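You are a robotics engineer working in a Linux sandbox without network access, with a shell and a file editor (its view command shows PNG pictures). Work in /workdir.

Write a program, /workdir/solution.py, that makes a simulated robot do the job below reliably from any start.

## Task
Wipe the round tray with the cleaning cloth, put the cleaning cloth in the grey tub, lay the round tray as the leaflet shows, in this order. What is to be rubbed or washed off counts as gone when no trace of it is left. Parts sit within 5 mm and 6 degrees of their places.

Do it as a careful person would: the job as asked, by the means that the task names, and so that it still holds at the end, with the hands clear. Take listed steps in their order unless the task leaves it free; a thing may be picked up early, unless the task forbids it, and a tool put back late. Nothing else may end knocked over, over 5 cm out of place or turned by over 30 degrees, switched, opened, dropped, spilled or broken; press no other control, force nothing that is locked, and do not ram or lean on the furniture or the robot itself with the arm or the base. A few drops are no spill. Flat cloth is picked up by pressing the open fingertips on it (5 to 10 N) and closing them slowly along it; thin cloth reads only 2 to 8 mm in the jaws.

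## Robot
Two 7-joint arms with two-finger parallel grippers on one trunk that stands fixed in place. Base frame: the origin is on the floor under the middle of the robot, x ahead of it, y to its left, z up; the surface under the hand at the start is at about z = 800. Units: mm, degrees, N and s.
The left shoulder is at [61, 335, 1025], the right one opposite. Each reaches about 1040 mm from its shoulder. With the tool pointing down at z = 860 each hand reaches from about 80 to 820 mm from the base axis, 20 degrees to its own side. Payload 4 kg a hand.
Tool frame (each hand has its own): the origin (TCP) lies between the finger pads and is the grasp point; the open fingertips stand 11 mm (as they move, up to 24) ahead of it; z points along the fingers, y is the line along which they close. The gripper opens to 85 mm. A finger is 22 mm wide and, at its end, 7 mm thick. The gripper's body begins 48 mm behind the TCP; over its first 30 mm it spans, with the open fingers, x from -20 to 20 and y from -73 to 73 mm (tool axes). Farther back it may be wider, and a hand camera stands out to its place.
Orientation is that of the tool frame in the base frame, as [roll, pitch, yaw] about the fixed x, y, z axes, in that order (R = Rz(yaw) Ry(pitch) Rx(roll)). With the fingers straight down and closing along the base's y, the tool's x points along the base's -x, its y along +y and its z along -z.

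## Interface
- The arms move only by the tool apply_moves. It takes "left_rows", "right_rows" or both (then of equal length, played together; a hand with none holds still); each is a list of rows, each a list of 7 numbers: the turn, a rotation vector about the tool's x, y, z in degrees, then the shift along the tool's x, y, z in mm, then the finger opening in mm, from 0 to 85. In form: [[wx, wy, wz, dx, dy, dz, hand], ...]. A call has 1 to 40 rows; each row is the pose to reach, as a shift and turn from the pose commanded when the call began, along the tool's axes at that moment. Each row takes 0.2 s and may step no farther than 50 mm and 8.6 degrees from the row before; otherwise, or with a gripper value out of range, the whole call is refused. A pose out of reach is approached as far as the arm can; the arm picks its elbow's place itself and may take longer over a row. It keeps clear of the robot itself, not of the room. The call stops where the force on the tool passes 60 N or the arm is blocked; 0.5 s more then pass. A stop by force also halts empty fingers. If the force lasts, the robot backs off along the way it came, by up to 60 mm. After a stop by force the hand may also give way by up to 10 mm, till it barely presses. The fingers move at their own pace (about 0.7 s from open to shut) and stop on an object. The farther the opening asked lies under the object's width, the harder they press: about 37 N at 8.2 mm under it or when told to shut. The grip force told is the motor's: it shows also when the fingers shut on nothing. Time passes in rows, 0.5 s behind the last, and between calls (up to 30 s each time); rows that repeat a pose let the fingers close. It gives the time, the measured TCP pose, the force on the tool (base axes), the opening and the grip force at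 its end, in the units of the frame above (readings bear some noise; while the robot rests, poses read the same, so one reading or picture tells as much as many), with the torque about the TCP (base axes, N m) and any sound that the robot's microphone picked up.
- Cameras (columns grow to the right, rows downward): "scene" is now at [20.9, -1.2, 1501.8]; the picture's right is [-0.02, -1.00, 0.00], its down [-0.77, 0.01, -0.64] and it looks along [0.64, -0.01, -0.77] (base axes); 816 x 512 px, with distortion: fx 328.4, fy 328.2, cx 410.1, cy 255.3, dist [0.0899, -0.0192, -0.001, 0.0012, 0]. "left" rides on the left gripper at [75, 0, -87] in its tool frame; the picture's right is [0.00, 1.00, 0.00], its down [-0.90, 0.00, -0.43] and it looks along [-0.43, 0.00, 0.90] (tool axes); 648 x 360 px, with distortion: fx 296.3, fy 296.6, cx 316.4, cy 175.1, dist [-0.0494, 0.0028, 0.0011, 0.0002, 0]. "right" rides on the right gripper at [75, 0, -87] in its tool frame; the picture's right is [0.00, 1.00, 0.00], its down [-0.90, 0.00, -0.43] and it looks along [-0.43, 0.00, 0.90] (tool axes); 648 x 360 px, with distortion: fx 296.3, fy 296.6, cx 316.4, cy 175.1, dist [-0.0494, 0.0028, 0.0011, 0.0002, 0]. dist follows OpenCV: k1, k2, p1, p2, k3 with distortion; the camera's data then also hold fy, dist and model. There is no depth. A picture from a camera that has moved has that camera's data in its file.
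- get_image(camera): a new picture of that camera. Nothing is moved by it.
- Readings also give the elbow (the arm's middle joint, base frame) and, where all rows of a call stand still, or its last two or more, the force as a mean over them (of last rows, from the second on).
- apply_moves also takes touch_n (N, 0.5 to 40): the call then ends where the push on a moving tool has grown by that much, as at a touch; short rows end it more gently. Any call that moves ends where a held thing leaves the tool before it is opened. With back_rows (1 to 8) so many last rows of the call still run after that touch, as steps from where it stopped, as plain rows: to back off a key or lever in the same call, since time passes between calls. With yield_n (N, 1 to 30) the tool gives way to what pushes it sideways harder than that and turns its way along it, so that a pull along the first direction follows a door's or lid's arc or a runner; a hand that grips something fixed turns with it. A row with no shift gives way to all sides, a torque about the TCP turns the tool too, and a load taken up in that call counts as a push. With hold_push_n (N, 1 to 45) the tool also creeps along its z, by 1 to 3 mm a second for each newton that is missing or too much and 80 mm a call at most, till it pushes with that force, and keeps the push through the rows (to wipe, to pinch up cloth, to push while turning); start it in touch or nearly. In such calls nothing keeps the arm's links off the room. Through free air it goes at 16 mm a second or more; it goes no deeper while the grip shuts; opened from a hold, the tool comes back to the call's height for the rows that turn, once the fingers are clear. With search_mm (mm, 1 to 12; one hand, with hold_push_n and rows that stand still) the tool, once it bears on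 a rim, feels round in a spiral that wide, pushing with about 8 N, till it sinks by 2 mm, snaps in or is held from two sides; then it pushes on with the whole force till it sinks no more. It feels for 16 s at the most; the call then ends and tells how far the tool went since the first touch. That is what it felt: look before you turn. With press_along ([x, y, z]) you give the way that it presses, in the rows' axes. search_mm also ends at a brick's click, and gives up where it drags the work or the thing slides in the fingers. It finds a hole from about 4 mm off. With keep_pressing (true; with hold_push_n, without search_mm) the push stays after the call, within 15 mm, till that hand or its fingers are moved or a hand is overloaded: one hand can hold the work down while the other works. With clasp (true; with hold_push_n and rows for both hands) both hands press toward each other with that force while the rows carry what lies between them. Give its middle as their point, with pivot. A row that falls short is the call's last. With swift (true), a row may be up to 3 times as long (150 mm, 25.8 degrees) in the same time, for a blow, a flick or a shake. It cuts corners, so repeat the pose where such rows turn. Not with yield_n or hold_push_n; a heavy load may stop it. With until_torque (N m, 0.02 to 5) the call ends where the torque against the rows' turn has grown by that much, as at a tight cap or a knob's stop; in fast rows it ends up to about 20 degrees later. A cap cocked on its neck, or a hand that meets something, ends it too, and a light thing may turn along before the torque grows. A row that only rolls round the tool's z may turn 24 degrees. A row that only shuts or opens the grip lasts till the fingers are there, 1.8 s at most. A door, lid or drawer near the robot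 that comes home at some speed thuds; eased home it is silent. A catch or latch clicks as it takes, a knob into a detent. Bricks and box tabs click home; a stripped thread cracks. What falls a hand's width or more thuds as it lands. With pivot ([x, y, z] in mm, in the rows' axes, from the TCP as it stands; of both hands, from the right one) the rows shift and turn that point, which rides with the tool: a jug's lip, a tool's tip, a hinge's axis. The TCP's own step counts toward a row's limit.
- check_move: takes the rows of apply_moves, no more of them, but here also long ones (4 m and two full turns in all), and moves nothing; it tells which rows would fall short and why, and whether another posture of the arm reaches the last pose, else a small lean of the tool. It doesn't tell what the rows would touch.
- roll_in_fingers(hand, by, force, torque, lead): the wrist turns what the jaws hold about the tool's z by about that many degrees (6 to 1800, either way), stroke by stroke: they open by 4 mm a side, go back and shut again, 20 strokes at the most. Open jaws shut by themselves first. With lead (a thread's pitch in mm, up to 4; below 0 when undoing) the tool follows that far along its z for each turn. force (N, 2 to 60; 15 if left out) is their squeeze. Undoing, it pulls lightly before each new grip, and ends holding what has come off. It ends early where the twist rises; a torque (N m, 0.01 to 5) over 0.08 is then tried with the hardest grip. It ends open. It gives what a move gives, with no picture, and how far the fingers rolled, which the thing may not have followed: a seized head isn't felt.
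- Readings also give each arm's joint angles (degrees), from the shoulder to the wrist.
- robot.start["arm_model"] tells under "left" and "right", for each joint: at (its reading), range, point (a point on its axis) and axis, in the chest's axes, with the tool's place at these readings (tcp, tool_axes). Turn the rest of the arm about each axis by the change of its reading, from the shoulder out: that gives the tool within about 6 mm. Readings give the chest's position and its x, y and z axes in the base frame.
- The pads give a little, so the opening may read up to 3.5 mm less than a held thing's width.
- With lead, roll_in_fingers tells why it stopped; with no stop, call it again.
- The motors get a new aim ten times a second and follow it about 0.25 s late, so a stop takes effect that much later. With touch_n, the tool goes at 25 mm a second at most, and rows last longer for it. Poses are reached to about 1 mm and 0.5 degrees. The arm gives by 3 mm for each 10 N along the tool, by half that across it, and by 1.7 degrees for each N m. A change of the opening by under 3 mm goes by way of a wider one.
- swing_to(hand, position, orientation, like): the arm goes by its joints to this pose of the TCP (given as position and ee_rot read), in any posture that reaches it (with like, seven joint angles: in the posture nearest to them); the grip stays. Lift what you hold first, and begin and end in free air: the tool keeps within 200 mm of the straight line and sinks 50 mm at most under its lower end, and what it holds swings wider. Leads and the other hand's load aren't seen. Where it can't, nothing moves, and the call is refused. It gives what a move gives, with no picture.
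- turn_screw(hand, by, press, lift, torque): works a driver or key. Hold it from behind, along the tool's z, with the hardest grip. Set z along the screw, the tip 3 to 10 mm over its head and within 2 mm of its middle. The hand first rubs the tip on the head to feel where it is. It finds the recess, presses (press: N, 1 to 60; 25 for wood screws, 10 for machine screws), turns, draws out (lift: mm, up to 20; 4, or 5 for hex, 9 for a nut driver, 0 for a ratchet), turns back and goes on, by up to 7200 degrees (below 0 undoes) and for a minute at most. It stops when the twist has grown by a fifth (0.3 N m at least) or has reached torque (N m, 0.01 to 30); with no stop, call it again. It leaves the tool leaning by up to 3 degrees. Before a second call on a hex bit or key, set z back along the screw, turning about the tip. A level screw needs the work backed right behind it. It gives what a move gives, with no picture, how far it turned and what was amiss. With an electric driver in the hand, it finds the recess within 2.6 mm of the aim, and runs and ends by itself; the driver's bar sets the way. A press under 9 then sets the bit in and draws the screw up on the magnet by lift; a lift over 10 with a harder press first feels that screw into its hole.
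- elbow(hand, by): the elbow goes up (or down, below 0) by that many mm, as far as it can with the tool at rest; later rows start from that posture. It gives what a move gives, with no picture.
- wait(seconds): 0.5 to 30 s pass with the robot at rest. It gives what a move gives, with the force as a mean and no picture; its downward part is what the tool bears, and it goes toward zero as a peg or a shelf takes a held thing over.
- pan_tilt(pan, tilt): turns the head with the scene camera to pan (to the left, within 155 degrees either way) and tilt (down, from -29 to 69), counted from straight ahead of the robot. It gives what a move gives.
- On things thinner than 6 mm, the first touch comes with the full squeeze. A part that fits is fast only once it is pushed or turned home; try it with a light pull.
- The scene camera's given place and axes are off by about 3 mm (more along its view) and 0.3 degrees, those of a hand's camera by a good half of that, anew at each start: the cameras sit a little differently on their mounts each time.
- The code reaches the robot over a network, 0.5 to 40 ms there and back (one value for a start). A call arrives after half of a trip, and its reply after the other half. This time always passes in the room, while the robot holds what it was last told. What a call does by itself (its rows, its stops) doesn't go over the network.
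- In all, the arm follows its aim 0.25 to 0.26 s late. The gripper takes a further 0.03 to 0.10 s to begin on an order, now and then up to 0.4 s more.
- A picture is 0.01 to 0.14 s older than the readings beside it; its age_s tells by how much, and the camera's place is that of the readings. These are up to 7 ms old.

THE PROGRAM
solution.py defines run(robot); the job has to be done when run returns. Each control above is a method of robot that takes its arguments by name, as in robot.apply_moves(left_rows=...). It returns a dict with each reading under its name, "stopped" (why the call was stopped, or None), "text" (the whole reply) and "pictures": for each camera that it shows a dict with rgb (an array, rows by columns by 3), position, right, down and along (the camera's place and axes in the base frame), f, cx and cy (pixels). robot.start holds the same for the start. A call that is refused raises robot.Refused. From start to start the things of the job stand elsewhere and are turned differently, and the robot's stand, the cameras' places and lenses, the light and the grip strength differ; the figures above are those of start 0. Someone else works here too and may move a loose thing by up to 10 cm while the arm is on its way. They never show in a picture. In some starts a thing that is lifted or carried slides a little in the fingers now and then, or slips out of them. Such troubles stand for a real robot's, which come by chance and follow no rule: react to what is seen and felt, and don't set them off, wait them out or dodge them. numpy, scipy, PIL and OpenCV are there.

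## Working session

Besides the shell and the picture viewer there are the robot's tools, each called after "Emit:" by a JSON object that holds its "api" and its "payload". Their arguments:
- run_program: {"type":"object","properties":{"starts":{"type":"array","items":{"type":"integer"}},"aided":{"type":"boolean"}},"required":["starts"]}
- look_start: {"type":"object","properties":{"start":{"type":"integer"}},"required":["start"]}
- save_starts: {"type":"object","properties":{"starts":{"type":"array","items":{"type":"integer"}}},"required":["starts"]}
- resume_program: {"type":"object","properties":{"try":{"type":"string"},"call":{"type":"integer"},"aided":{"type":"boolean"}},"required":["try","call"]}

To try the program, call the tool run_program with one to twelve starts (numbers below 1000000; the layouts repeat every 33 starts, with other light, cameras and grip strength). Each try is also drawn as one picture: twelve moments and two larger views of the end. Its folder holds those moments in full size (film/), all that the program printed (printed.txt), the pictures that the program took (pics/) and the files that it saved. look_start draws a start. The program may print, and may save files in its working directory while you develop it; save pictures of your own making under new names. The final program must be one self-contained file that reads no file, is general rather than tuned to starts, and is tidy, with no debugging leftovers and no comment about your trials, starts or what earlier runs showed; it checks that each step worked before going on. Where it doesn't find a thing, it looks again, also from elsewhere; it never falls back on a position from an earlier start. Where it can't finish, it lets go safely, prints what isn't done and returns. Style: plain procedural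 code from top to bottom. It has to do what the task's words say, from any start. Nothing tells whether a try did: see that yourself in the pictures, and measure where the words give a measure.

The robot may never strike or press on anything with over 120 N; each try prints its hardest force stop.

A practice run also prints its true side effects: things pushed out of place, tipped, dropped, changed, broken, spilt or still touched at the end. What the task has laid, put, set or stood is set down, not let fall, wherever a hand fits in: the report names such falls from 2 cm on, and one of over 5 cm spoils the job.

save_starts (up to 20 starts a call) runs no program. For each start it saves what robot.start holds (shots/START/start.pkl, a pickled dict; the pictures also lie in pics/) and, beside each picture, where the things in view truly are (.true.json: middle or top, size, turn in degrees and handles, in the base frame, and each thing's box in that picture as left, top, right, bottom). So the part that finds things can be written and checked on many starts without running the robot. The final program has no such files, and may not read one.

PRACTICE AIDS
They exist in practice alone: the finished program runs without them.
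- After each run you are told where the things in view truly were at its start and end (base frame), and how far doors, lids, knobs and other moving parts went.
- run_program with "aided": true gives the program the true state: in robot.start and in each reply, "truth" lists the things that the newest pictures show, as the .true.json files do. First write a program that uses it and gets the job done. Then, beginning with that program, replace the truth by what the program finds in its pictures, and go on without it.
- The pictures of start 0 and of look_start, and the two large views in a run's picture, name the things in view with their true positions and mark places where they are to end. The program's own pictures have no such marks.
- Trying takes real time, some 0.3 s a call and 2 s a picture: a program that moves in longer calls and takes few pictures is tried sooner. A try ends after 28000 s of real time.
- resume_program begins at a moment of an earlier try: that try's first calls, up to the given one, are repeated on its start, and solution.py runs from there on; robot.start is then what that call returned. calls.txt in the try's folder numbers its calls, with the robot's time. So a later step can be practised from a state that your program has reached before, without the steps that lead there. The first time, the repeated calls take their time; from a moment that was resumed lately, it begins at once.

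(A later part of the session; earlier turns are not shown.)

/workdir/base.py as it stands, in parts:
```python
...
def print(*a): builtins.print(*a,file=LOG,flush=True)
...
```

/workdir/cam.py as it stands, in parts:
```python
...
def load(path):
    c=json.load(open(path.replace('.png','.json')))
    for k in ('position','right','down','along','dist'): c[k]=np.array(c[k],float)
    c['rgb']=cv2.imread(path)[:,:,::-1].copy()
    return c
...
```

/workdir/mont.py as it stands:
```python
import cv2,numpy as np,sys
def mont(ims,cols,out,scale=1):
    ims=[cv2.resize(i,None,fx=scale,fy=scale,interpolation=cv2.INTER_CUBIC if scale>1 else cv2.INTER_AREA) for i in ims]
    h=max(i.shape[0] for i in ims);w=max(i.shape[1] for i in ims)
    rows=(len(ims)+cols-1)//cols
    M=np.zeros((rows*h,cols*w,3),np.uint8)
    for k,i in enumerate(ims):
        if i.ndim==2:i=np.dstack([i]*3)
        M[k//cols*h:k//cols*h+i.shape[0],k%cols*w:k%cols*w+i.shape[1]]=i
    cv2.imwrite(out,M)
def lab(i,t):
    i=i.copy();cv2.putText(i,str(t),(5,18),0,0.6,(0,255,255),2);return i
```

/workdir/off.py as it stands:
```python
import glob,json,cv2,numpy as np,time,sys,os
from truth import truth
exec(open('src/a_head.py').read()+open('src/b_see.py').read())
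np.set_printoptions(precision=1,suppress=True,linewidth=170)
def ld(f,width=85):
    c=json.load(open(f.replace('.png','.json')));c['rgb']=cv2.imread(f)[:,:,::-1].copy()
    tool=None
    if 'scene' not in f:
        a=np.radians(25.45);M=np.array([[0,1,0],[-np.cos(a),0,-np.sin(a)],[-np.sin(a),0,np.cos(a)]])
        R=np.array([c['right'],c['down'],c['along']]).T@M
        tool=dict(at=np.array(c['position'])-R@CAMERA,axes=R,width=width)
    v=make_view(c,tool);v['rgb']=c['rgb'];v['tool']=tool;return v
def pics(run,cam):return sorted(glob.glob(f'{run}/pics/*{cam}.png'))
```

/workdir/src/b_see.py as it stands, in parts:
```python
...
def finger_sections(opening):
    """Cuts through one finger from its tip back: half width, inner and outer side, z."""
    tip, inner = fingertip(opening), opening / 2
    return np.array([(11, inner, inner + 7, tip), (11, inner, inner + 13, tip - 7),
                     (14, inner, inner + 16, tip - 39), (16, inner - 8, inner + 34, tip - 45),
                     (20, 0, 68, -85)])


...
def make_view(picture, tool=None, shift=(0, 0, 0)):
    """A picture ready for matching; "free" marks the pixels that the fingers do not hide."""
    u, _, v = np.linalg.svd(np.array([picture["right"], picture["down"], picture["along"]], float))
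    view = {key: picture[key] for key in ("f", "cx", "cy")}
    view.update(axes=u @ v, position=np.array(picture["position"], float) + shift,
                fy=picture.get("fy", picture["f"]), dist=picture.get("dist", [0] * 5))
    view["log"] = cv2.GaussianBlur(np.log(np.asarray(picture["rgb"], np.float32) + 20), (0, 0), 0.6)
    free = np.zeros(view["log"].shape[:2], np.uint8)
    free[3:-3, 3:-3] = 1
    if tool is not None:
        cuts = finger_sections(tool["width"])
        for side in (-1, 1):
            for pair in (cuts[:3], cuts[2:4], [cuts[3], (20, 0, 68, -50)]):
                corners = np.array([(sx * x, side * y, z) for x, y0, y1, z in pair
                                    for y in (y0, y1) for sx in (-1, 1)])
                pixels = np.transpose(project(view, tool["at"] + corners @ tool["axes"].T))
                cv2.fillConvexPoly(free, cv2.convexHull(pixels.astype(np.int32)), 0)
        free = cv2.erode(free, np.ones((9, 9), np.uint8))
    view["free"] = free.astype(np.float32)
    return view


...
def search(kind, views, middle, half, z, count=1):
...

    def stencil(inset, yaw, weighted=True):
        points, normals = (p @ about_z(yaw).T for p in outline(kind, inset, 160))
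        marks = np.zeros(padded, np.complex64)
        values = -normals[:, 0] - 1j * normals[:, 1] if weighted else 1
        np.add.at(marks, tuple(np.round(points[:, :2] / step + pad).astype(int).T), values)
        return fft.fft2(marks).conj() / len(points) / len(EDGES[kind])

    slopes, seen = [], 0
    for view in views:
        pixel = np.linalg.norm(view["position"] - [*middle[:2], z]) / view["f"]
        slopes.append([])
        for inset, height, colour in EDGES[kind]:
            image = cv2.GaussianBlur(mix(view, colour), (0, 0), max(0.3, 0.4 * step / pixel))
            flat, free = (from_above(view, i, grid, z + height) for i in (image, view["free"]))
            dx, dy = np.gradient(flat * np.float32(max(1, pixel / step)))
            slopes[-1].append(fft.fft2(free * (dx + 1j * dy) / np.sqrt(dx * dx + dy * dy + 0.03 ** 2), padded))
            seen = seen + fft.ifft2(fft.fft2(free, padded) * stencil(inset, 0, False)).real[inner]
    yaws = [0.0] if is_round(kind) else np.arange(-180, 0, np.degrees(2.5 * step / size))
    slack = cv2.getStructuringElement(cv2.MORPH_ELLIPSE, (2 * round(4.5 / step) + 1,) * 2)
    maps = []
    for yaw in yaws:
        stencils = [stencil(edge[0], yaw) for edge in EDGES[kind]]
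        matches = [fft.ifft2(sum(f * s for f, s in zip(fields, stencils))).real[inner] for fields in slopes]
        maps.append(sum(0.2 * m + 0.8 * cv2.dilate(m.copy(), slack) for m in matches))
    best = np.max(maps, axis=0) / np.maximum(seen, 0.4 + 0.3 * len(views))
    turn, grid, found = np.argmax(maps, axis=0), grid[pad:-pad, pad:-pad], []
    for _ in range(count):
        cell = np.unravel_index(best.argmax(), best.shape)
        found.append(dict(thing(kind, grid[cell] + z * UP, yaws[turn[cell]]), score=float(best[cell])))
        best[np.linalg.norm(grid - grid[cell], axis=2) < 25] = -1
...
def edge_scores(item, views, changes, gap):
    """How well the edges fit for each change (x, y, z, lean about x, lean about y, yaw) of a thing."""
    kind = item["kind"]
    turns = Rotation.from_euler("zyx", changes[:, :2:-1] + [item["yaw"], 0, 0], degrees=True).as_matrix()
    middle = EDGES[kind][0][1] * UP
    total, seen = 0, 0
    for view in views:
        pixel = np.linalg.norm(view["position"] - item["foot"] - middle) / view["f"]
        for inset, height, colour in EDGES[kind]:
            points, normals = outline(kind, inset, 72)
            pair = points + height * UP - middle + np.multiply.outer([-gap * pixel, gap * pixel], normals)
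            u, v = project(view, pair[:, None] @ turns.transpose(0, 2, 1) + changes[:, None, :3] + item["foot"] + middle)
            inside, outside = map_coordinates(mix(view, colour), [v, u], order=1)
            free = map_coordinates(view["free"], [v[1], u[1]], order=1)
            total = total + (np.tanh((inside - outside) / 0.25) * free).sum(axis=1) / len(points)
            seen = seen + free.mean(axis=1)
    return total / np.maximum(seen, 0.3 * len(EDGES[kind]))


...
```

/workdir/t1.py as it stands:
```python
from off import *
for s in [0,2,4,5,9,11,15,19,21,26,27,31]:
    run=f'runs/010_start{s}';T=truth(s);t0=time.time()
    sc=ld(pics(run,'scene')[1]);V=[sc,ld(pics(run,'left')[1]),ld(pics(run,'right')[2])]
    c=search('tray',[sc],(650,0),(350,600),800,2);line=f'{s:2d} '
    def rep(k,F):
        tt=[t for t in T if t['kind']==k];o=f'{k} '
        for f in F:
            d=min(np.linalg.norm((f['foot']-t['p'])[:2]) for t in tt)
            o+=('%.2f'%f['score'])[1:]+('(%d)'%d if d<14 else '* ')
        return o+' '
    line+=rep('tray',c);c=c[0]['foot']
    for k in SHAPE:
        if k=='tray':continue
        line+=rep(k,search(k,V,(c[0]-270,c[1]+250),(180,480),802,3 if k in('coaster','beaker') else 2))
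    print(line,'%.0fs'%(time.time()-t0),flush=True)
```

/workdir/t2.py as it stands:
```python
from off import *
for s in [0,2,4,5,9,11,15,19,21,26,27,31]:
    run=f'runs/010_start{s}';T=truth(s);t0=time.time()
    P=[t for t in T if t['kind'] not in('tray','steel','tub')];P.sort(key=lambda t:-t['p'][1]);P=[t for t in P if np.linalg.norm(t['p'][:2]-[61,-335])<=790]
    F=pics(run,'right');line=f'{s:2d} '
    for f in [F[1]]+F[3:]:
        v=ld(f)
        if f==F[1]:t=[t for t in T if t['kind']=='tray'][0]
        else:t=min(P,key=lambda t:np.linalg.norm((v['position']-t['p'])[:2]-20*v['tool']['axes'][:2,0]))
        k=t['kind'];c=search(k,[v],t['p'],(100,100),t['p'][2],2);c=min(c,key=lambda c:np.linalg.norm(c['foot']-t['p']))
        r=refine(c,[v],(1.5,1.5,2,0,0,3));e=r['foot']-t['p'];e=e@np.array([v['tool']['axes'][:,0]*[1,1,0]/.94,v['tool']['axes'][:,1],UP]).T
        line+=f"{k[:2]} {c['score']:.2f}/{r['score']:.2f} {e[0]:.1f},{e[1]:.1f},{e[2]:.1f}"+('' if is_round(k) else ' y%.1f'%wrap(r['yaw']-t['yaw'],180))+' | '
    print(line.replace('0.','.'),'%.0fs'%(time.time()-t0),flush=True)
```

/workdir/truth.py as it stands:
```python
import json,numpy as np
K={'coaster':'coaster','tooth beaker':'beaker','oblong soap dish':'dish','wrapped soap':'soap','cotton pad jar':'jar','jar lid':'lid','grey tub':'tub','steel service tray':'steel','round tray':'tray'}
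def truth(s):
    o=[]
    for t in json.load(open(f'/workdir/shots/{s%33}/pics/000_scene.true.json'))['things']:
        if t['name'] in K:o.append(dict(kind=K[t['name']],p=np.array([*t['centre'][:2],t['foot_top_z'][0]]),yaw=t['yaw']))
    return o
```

View /workdir/v/m.png

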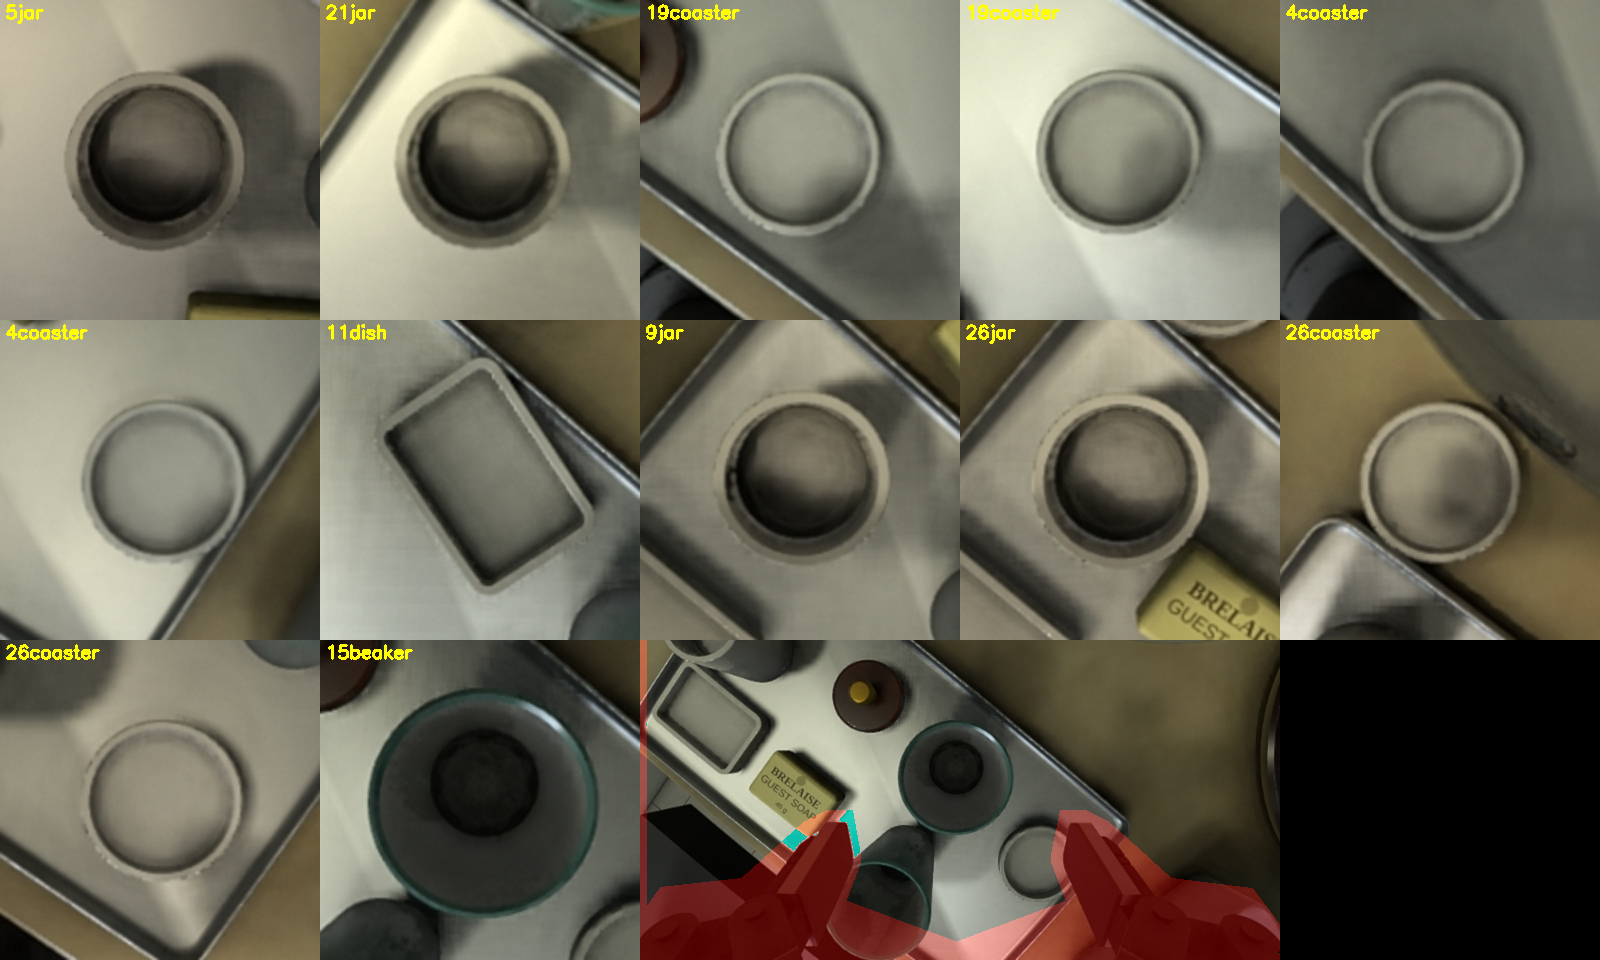

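```bash
cd /workdir && python - <<'E'
s=open('src/a_head.py').read()
s=s.replace('LIGHT, DARK = (0.33, 0.33, 0.33), (-0.33, -0.33, -0.33)','# Glare on the steel can outshine the white parts, so a CONTRAST edge counts either way.\nDARK, CONTRAST = (-0.33, -0.33, -0.33), (0.33, 0.33, 0.33)').replace('LIGHT','CONTRAST')
s=s.replace('"coaster": [(0, 11, CONTRAST), (3.3, 11, DARK)]','"coaster": [(0.2, 11, CONTRAST), (3.6, 11, DARK)]').replace('"tray": [(0, 29, DARK)]','"tray": [(1.5, 29, DARK)]').replace('"lid": [(0, 10.5','"lid": [(-0.2, 10.5')
open('src/a_head.py','w').write(s)
s=open('src/b_see.py').read()
s=s.replace('''    def stencil(inset, yaw, weighted=True):''','''    def stencil(inset, yaw, power):''').replace('''        values = -normals[:, 0] - 1j * normals[:, 1] if weighted else 1
''','''        values = (-normals[:, 0] - 1j * normals[:, 1]) ** power if power else 1
''').replace('''            slopes[-1].append(fft.fft2(free * (dx + 1j * dy) / np.sqrt(dx * dx + dy * dy + 0.03 ** 2), padded))
''','''            slope = (dx + 1j * dy) / np.sqrt(dx * dx + dy * dy + 0.03 ** 2)
            slopes[-1].append(fft.fft2(free * slope ** (1 + (colour == CONTRAST)), padded))
''').replace('stencil(inset, 0, False)','stencil(inset, 0, 0)').replace('[stencil(edge[0], yaw) for edge in EDGES[kind]]','[stencil(inset, yaw, 1 + (colour == CONTRAST)) for inset, _, colour in EDGES[kind]]')
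s=s.replace('''            total = total + (np.tanh((inside - outside) / 0.25) * free).sum(axis=1) / len(points)
''','''            fall = np.tanh((inside - outside) / 0.25)
            total = total + (np.maximum(fall, -0.6 * fall * (colour == CONTRAST)) * free).mean(axis=1)
''')
s=s.replace('''for pair in (cuts[:3], cuts[2:4], [cuts[3], (20, 0, 68, -50)]):''','''for pair in (cuts[:3], cuts[2:4], [cuts[3], (18, 25, 68, -55)]):''').replace('(16, inner - 8, inner + 34, tip - 45)','(15, inner - 3, inner + 34, tip - 45)').replace('np.ones((9, 9), np.uint8)','np.ones((7, 7), np.uint8)')
open('src/b_see.py','w').write(s)
E
timeout 250 python t2.py | cut -c1-330 & timeout 250 python t1.py > /tmp/t1; wait; cat /tmp/t1
```

```text
 0 tr .85/.85 2.4,.5,-1.8 | li .99/.89 3.1,.7,-2.9 | di .91/.90 2.1,.4,-1.0 y.3 | so .93/.50 2.9,1.0,-2.0 y.1 | co .81/.66 2.4,.7,-2.5 | be .92/.74 2.2,.8,-2.3 | co .79/.66 2.3,.4,-2.4 | be .95/.77 2.3,.9,-1.5 |  4s
 2 tr 1.01/.97 -1.8,-1.8,-1.2 | di .91/.85 -1.2,-2.9,-1.0 y.2 | li .98/.92 -1.0,-2.9,.8 | co .94/.90 -1.3,-3.1,.4 | co .91/.79 -1.6,-2.8,-1.0 | be .96/.87 -1.2,-3.0,-.3 | be .92/.85 -1.3,-2.8,-.8 |  2s
 4 tr 1.00/.97 -.6,.3,-2.8 | di .81/.75 -.7,-.1,-1.8 y-.2 | ja .73/.74 -1.4,.0,-4.2 | be .92/.82 -.9,-.2,-1.3 | li .99/.91 -.7,-.0,-3.1 | co .92/.84 -.4,.3,-1.2 | be .90/.82 -1.4,.3,-.9 | so .87/.47 -.4,1.0,-5.2 y.5 | co .85/.66 -.5,.1,-1.0 |  2s
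 5 tr 1.00/.97 -.2,-1.9,.7 | li .98/.86 1.2,-2.0,1.1 | di .94/.87 -.2,-2.3,.8 y.0 | ja .89/.72 -.1,-2.2,-.7 | be .98/.82 -.2,-1.9,.9 | so .95/.53 -.4,-1.9,-1.9 y.2 | co .93/.90 .3,-2.4,2.0 | co .80/.68 -.6,-2.1,-.8 | be .98/.82 -.5,-1.9,1.2 |  2s
 9 tr 1.00/.97 .5,.0,-2.4 | di .90/.82 .5,.0,-2.2 y.1 | ja .70/.66 -.1,.2,-5.1 | so .90/.48 .6,-.2,.8 y-.5 | be .90/.81 .4,.4,-2.6 | co .95/.85 .5,.2,-1.4 | li .95/.78 .7,-.1,-.8 | co .78/.64 .8,-.0,-.8 |  2s
11 tr 1.01/.97 2.6,1.4,-1.4 | so .93/.52 1.2,1.5,-2.7 y.1 | di .84/.75 1.0,1.2,-2.6 y.1 | co .83/.75 .6,1.2,-2.7 | be .97/.83 .7,.9,-1.2 | co .90/.81 .8,.9,-2.2 | be .97/.83 .9,1.2,-.9 |  1s
15 tr .96/.97 -1.1,1.4,4.0 | li .99/.90 -.2,.4,4.1 | so .94/.55 -.6,1.5,2.8 y-.3 | be .70/.80 -.7,.2,4.7 | be .81/.83 -.7,.5,4.6 | co .84/.72 -1.3,.1,2.6 |  1s
19 tr .98/.96 3.3,-1.7,-.7 | di .87/.85 2.7,-1.5,-.5 y-.0 | be .98/.83 2.7,-1.4,.9 | li .90/.81 2.7,-1.7,1.1 | co .89/.67 3.0,-1.8,.2 | co .92/.79 2.7,-1.4,.2 | be .95/.81 2.5,-1.2,-.1 | so .94/.50 2.6,-1.3,4.3 y-.3 |  2s
21 tr 1.00/.96 -.1,.8,-3.1 | be .94/.78 -.3,.3,-1.0 | ja .87/.70 -.7,.3,-4.2 | so .90/.50 -.8,.3,.4 y1.2 | be .91/.79 -.8,.1,-1.9 | li .99/.89 -.5,.4,-4.0 | co .93/.87 -.4,1.0,-1.3 | co .74/.64 -1.1,.5,-3.3 |  2s
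26 tr 1.00/.97 -.8,.5,-3.6 | co .90/.92 -.6,-.6,-1.7 | di .87/.83 -.5,-.2,-2.8 y-.2 | ja .70/.72 -1.0,-.2,-5.3 | so .91/.47 -.5,.5,-4.6 y-.5 | be .97/.85 -.2,-.1,-1.8 | li .98/.80 -.6,-.3,-1.1 | co .74/.64 -.4,-.1,-1.9 | be .92/.81 -.6,-.0,-2.9 |  2s
27 tr 1.00/.98 .4,.0,-.8 | be .97/.85 .5,-.5,.3 | di .85/.85 -.2,-.7,-1.1 y-.1 | co .93/.90 -.0,-1.1,.3 | so .94/.55 -.2,-1.0,-1.2 y.0 | li .99/.92 .0,-1.2,1.2 | co .97/.92 .6,-1.1,.1 | be .93/.84 -.1,-1.0,-.8 |  2s
31 tr 1.00/.98 -.2,3.4,-1.1 | di .90/.84 -1.5,3.1,-1.1 y-.1 | so .92/.50 -.9,3.2,-2.4 y.1 | li .97/.83 -.3,2.4,.7 | co .84/.76 -1.6,3.5,-1.2 | co .92/.80 -1.1,3.1,-.9 | be .97/.85 -1.1,3.2,-.6 |  1s
 0 tray .84(5).54*  steel .93(2).57*  tub .50(4).38*  coaster .87* .66(5).66(6) beaker .62(2).60(2).22*  jar .79(2).60*  lid .88(2).36*  dish .78(2).48*  soap .81(3).41*   10s
 2 tray .89(7).62*  steel .92(2).61*  tub .65(6).45*  coaster .83* .58(3).55(2) beaker .71(2).62(3).19*  jar .78(2).53*  lid .88(1).37*  dish .84(2).49*  soap .65(3).40*   8s
 4 tray .88(6).62*  steel .00(2).64*  tub .66(5).43*  coaster .78* .74(1).63(2) beaker .49(2).44(4).18*  jar .87(2).51*  lid .89(0).39*  dish .85(1).51*  soap .81(1).44*   7s
 5 tray .82(9).66*  steel .94(2).58*  tub .64(1).37*  coaster .81* .60(8).54*  beaker .61(1).58(1).20*  jar .72(3).49*  lid .85(4).36*  dish .74(6).52*  soap .81(0).42*   5s
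 9 tray .86(7).63*  steel .96(2).60*  tub .65(9).39*  coaster .73* .67(3).63(5) beaker .55(0).48(1).24*  jar .78(4).47*  lid .79(3).37*  dish .81(4).48*  soap .71(2).39*   7s
11 tray .84(6).61*  steel .86(4).58*  tub .65(9).41*  coaster .75(0).72* .71(0) beaker .65(1).61(0).17*  jar .78(2).47*  lid .84(1).36*  dish .87(1).42*  soap .79(0).39*   9s
15 tray .84(9).59*  steel .93(1).57*  tub .74(10).44*  coaster .80* .70(4).64(2) beaker .67(2).59(2).17*  jar .82(2).46*  lid .92(2).36*  dish .81(3).57*  soap .85(1).41*   7s
19 tray .78(1).62*  steel .99(2).64*  tub .63(5).41*  coaster .76(3).67(3).65*  beaker .72(3).56(2).19*  jar .86(1).54*  lid .80(4).37*  dish .88(3).49*  soap .73(6).41*   7s
21 tray .83(2).66*  steel .85(1).53*  tub .55(5).46*  coaster .86* .57(1).54(2) beaker .54(3).44(1).19*  jar .81(0).54*  lid .93(2).38*  dish .71(2).45*  soap .78(3).47*   9s
26 tray .82(3).58*  steel .94(2).59*  tub .65(7).42*  coaster .81* .72(2).66(1) beaker .72(0).71(1).19*  jar .82(0).59*  lid .89(4).35*  dish .88(1).58*  soap .80(1).38*   7s
27 tray .89(5).62*  steel .96(2).58*  tub .66(7).42*  coaster .83* .55(2).50(1) beaker .68(0).57(1).19*  jar .78(1).58*  lid .91(1).38*  dish .83(1).49*  soap .81(0).47*   7s
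31 tray .87(6).62*  steel .93(2).62*  tub .61(4).38*  coaster .73* .71(2).68(2) beaker .69(2).51(2).17*  jar .81(2).47*  lid .82(2).40*  dish .79(0).51*  soap .82(2).44*   9s
```

```bash
cd /workdir
cat > t3.py <<'E'
from off import *
from mont import *
ims=[]
for s in [0,2,4,5,9,11,15,19,21,26]:
    ims.append(lab(cv2.imread(pics(f'runs/010_start{s}','right')[1])[:320,140:500],s))
for r in('007','008'):
    F=pics(f'runs/{r}_start24','right');print(F)
    for f in F[1:][:8]:ims.append(lab(cv2.imread(f)[:,140:500],r+f[-14:-9]))
mont(ims,5,'v/m.png')
import pickle
st=pickle.load(open('shots/0/start.pkl','rb'));print([j['range'] for j in st['arm_model']['right']['joints']] if 'joints' in st['arm_model']['right'] else st['arm_model']['right'])
E
python t3.py
```

```text
['runs/007_start24/pics/000_right.png', 'runs/007_start24/pics/009_right.png', 'runs/007_start24/pics/011_right.png', 'runs/007_start24/pics/015_right.png', 'runs/007_start24/pics/017_right.png', 'runs/007_start24/pics/021_right.png', 'runs/007_start24/pics/025_right.png', 'runs/007_start24/pics/030_right.png']
['runs/008_start24/pics/000_right.png', 'runs/008_start24/pics/021_right.png', 'runs/008_start24/pics/036_right.png', 'runs/008_start24/pics/039_right.png', 'runs/008_start24/pics/046_right.png', 'runs/008_start24/pics/049_right.png', 'runs/008_start24/pics/051_right.png', 'runs/008_start24/pics/053_right.png']
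{'at': [-30.24, 21.57, -73.52, 82.54, 20.66, 90.96, 138.25], 'range': [[-175.0, 175.0], [-126.0, 126.0], [-175.0, 175.0], [2.0, 145.0], [-175.0, 175.0], [-117.0, 117.0], [-175.0, 175.0]], 'point': [[60.0, -330.0, -128.4], [57.3, -334.6, 0.0], [120.9, -379.1, 195.6], [183.7, -413.6, 393.5], [335.3, -270.5, 399.4], [414.2, -199.9, 401.2], [414.1, -199.7, 233.8]], 'axis': [[0.0, 0.0, 1.0], [0.5036, 0.8639, 0.0], [-0.3177, 0.1852, -0.9299], [-0.6275, 0.6942, 0.3526], [-0.7461, -0.6656, -0.0174], [-0.6657, 0.7462, -0.0001], [-0.0005, -0.0003, 1.0]], 'slides': [False, False, False, False, False, False, False], 'tcp': [414.2, -199.6, 91.7], 'tool_axes': [[-1.0, 0.0002, -0.0005], [0.0002, 1.0, 0.0003], [0.0005, 0.0003, -1.0]]}
```

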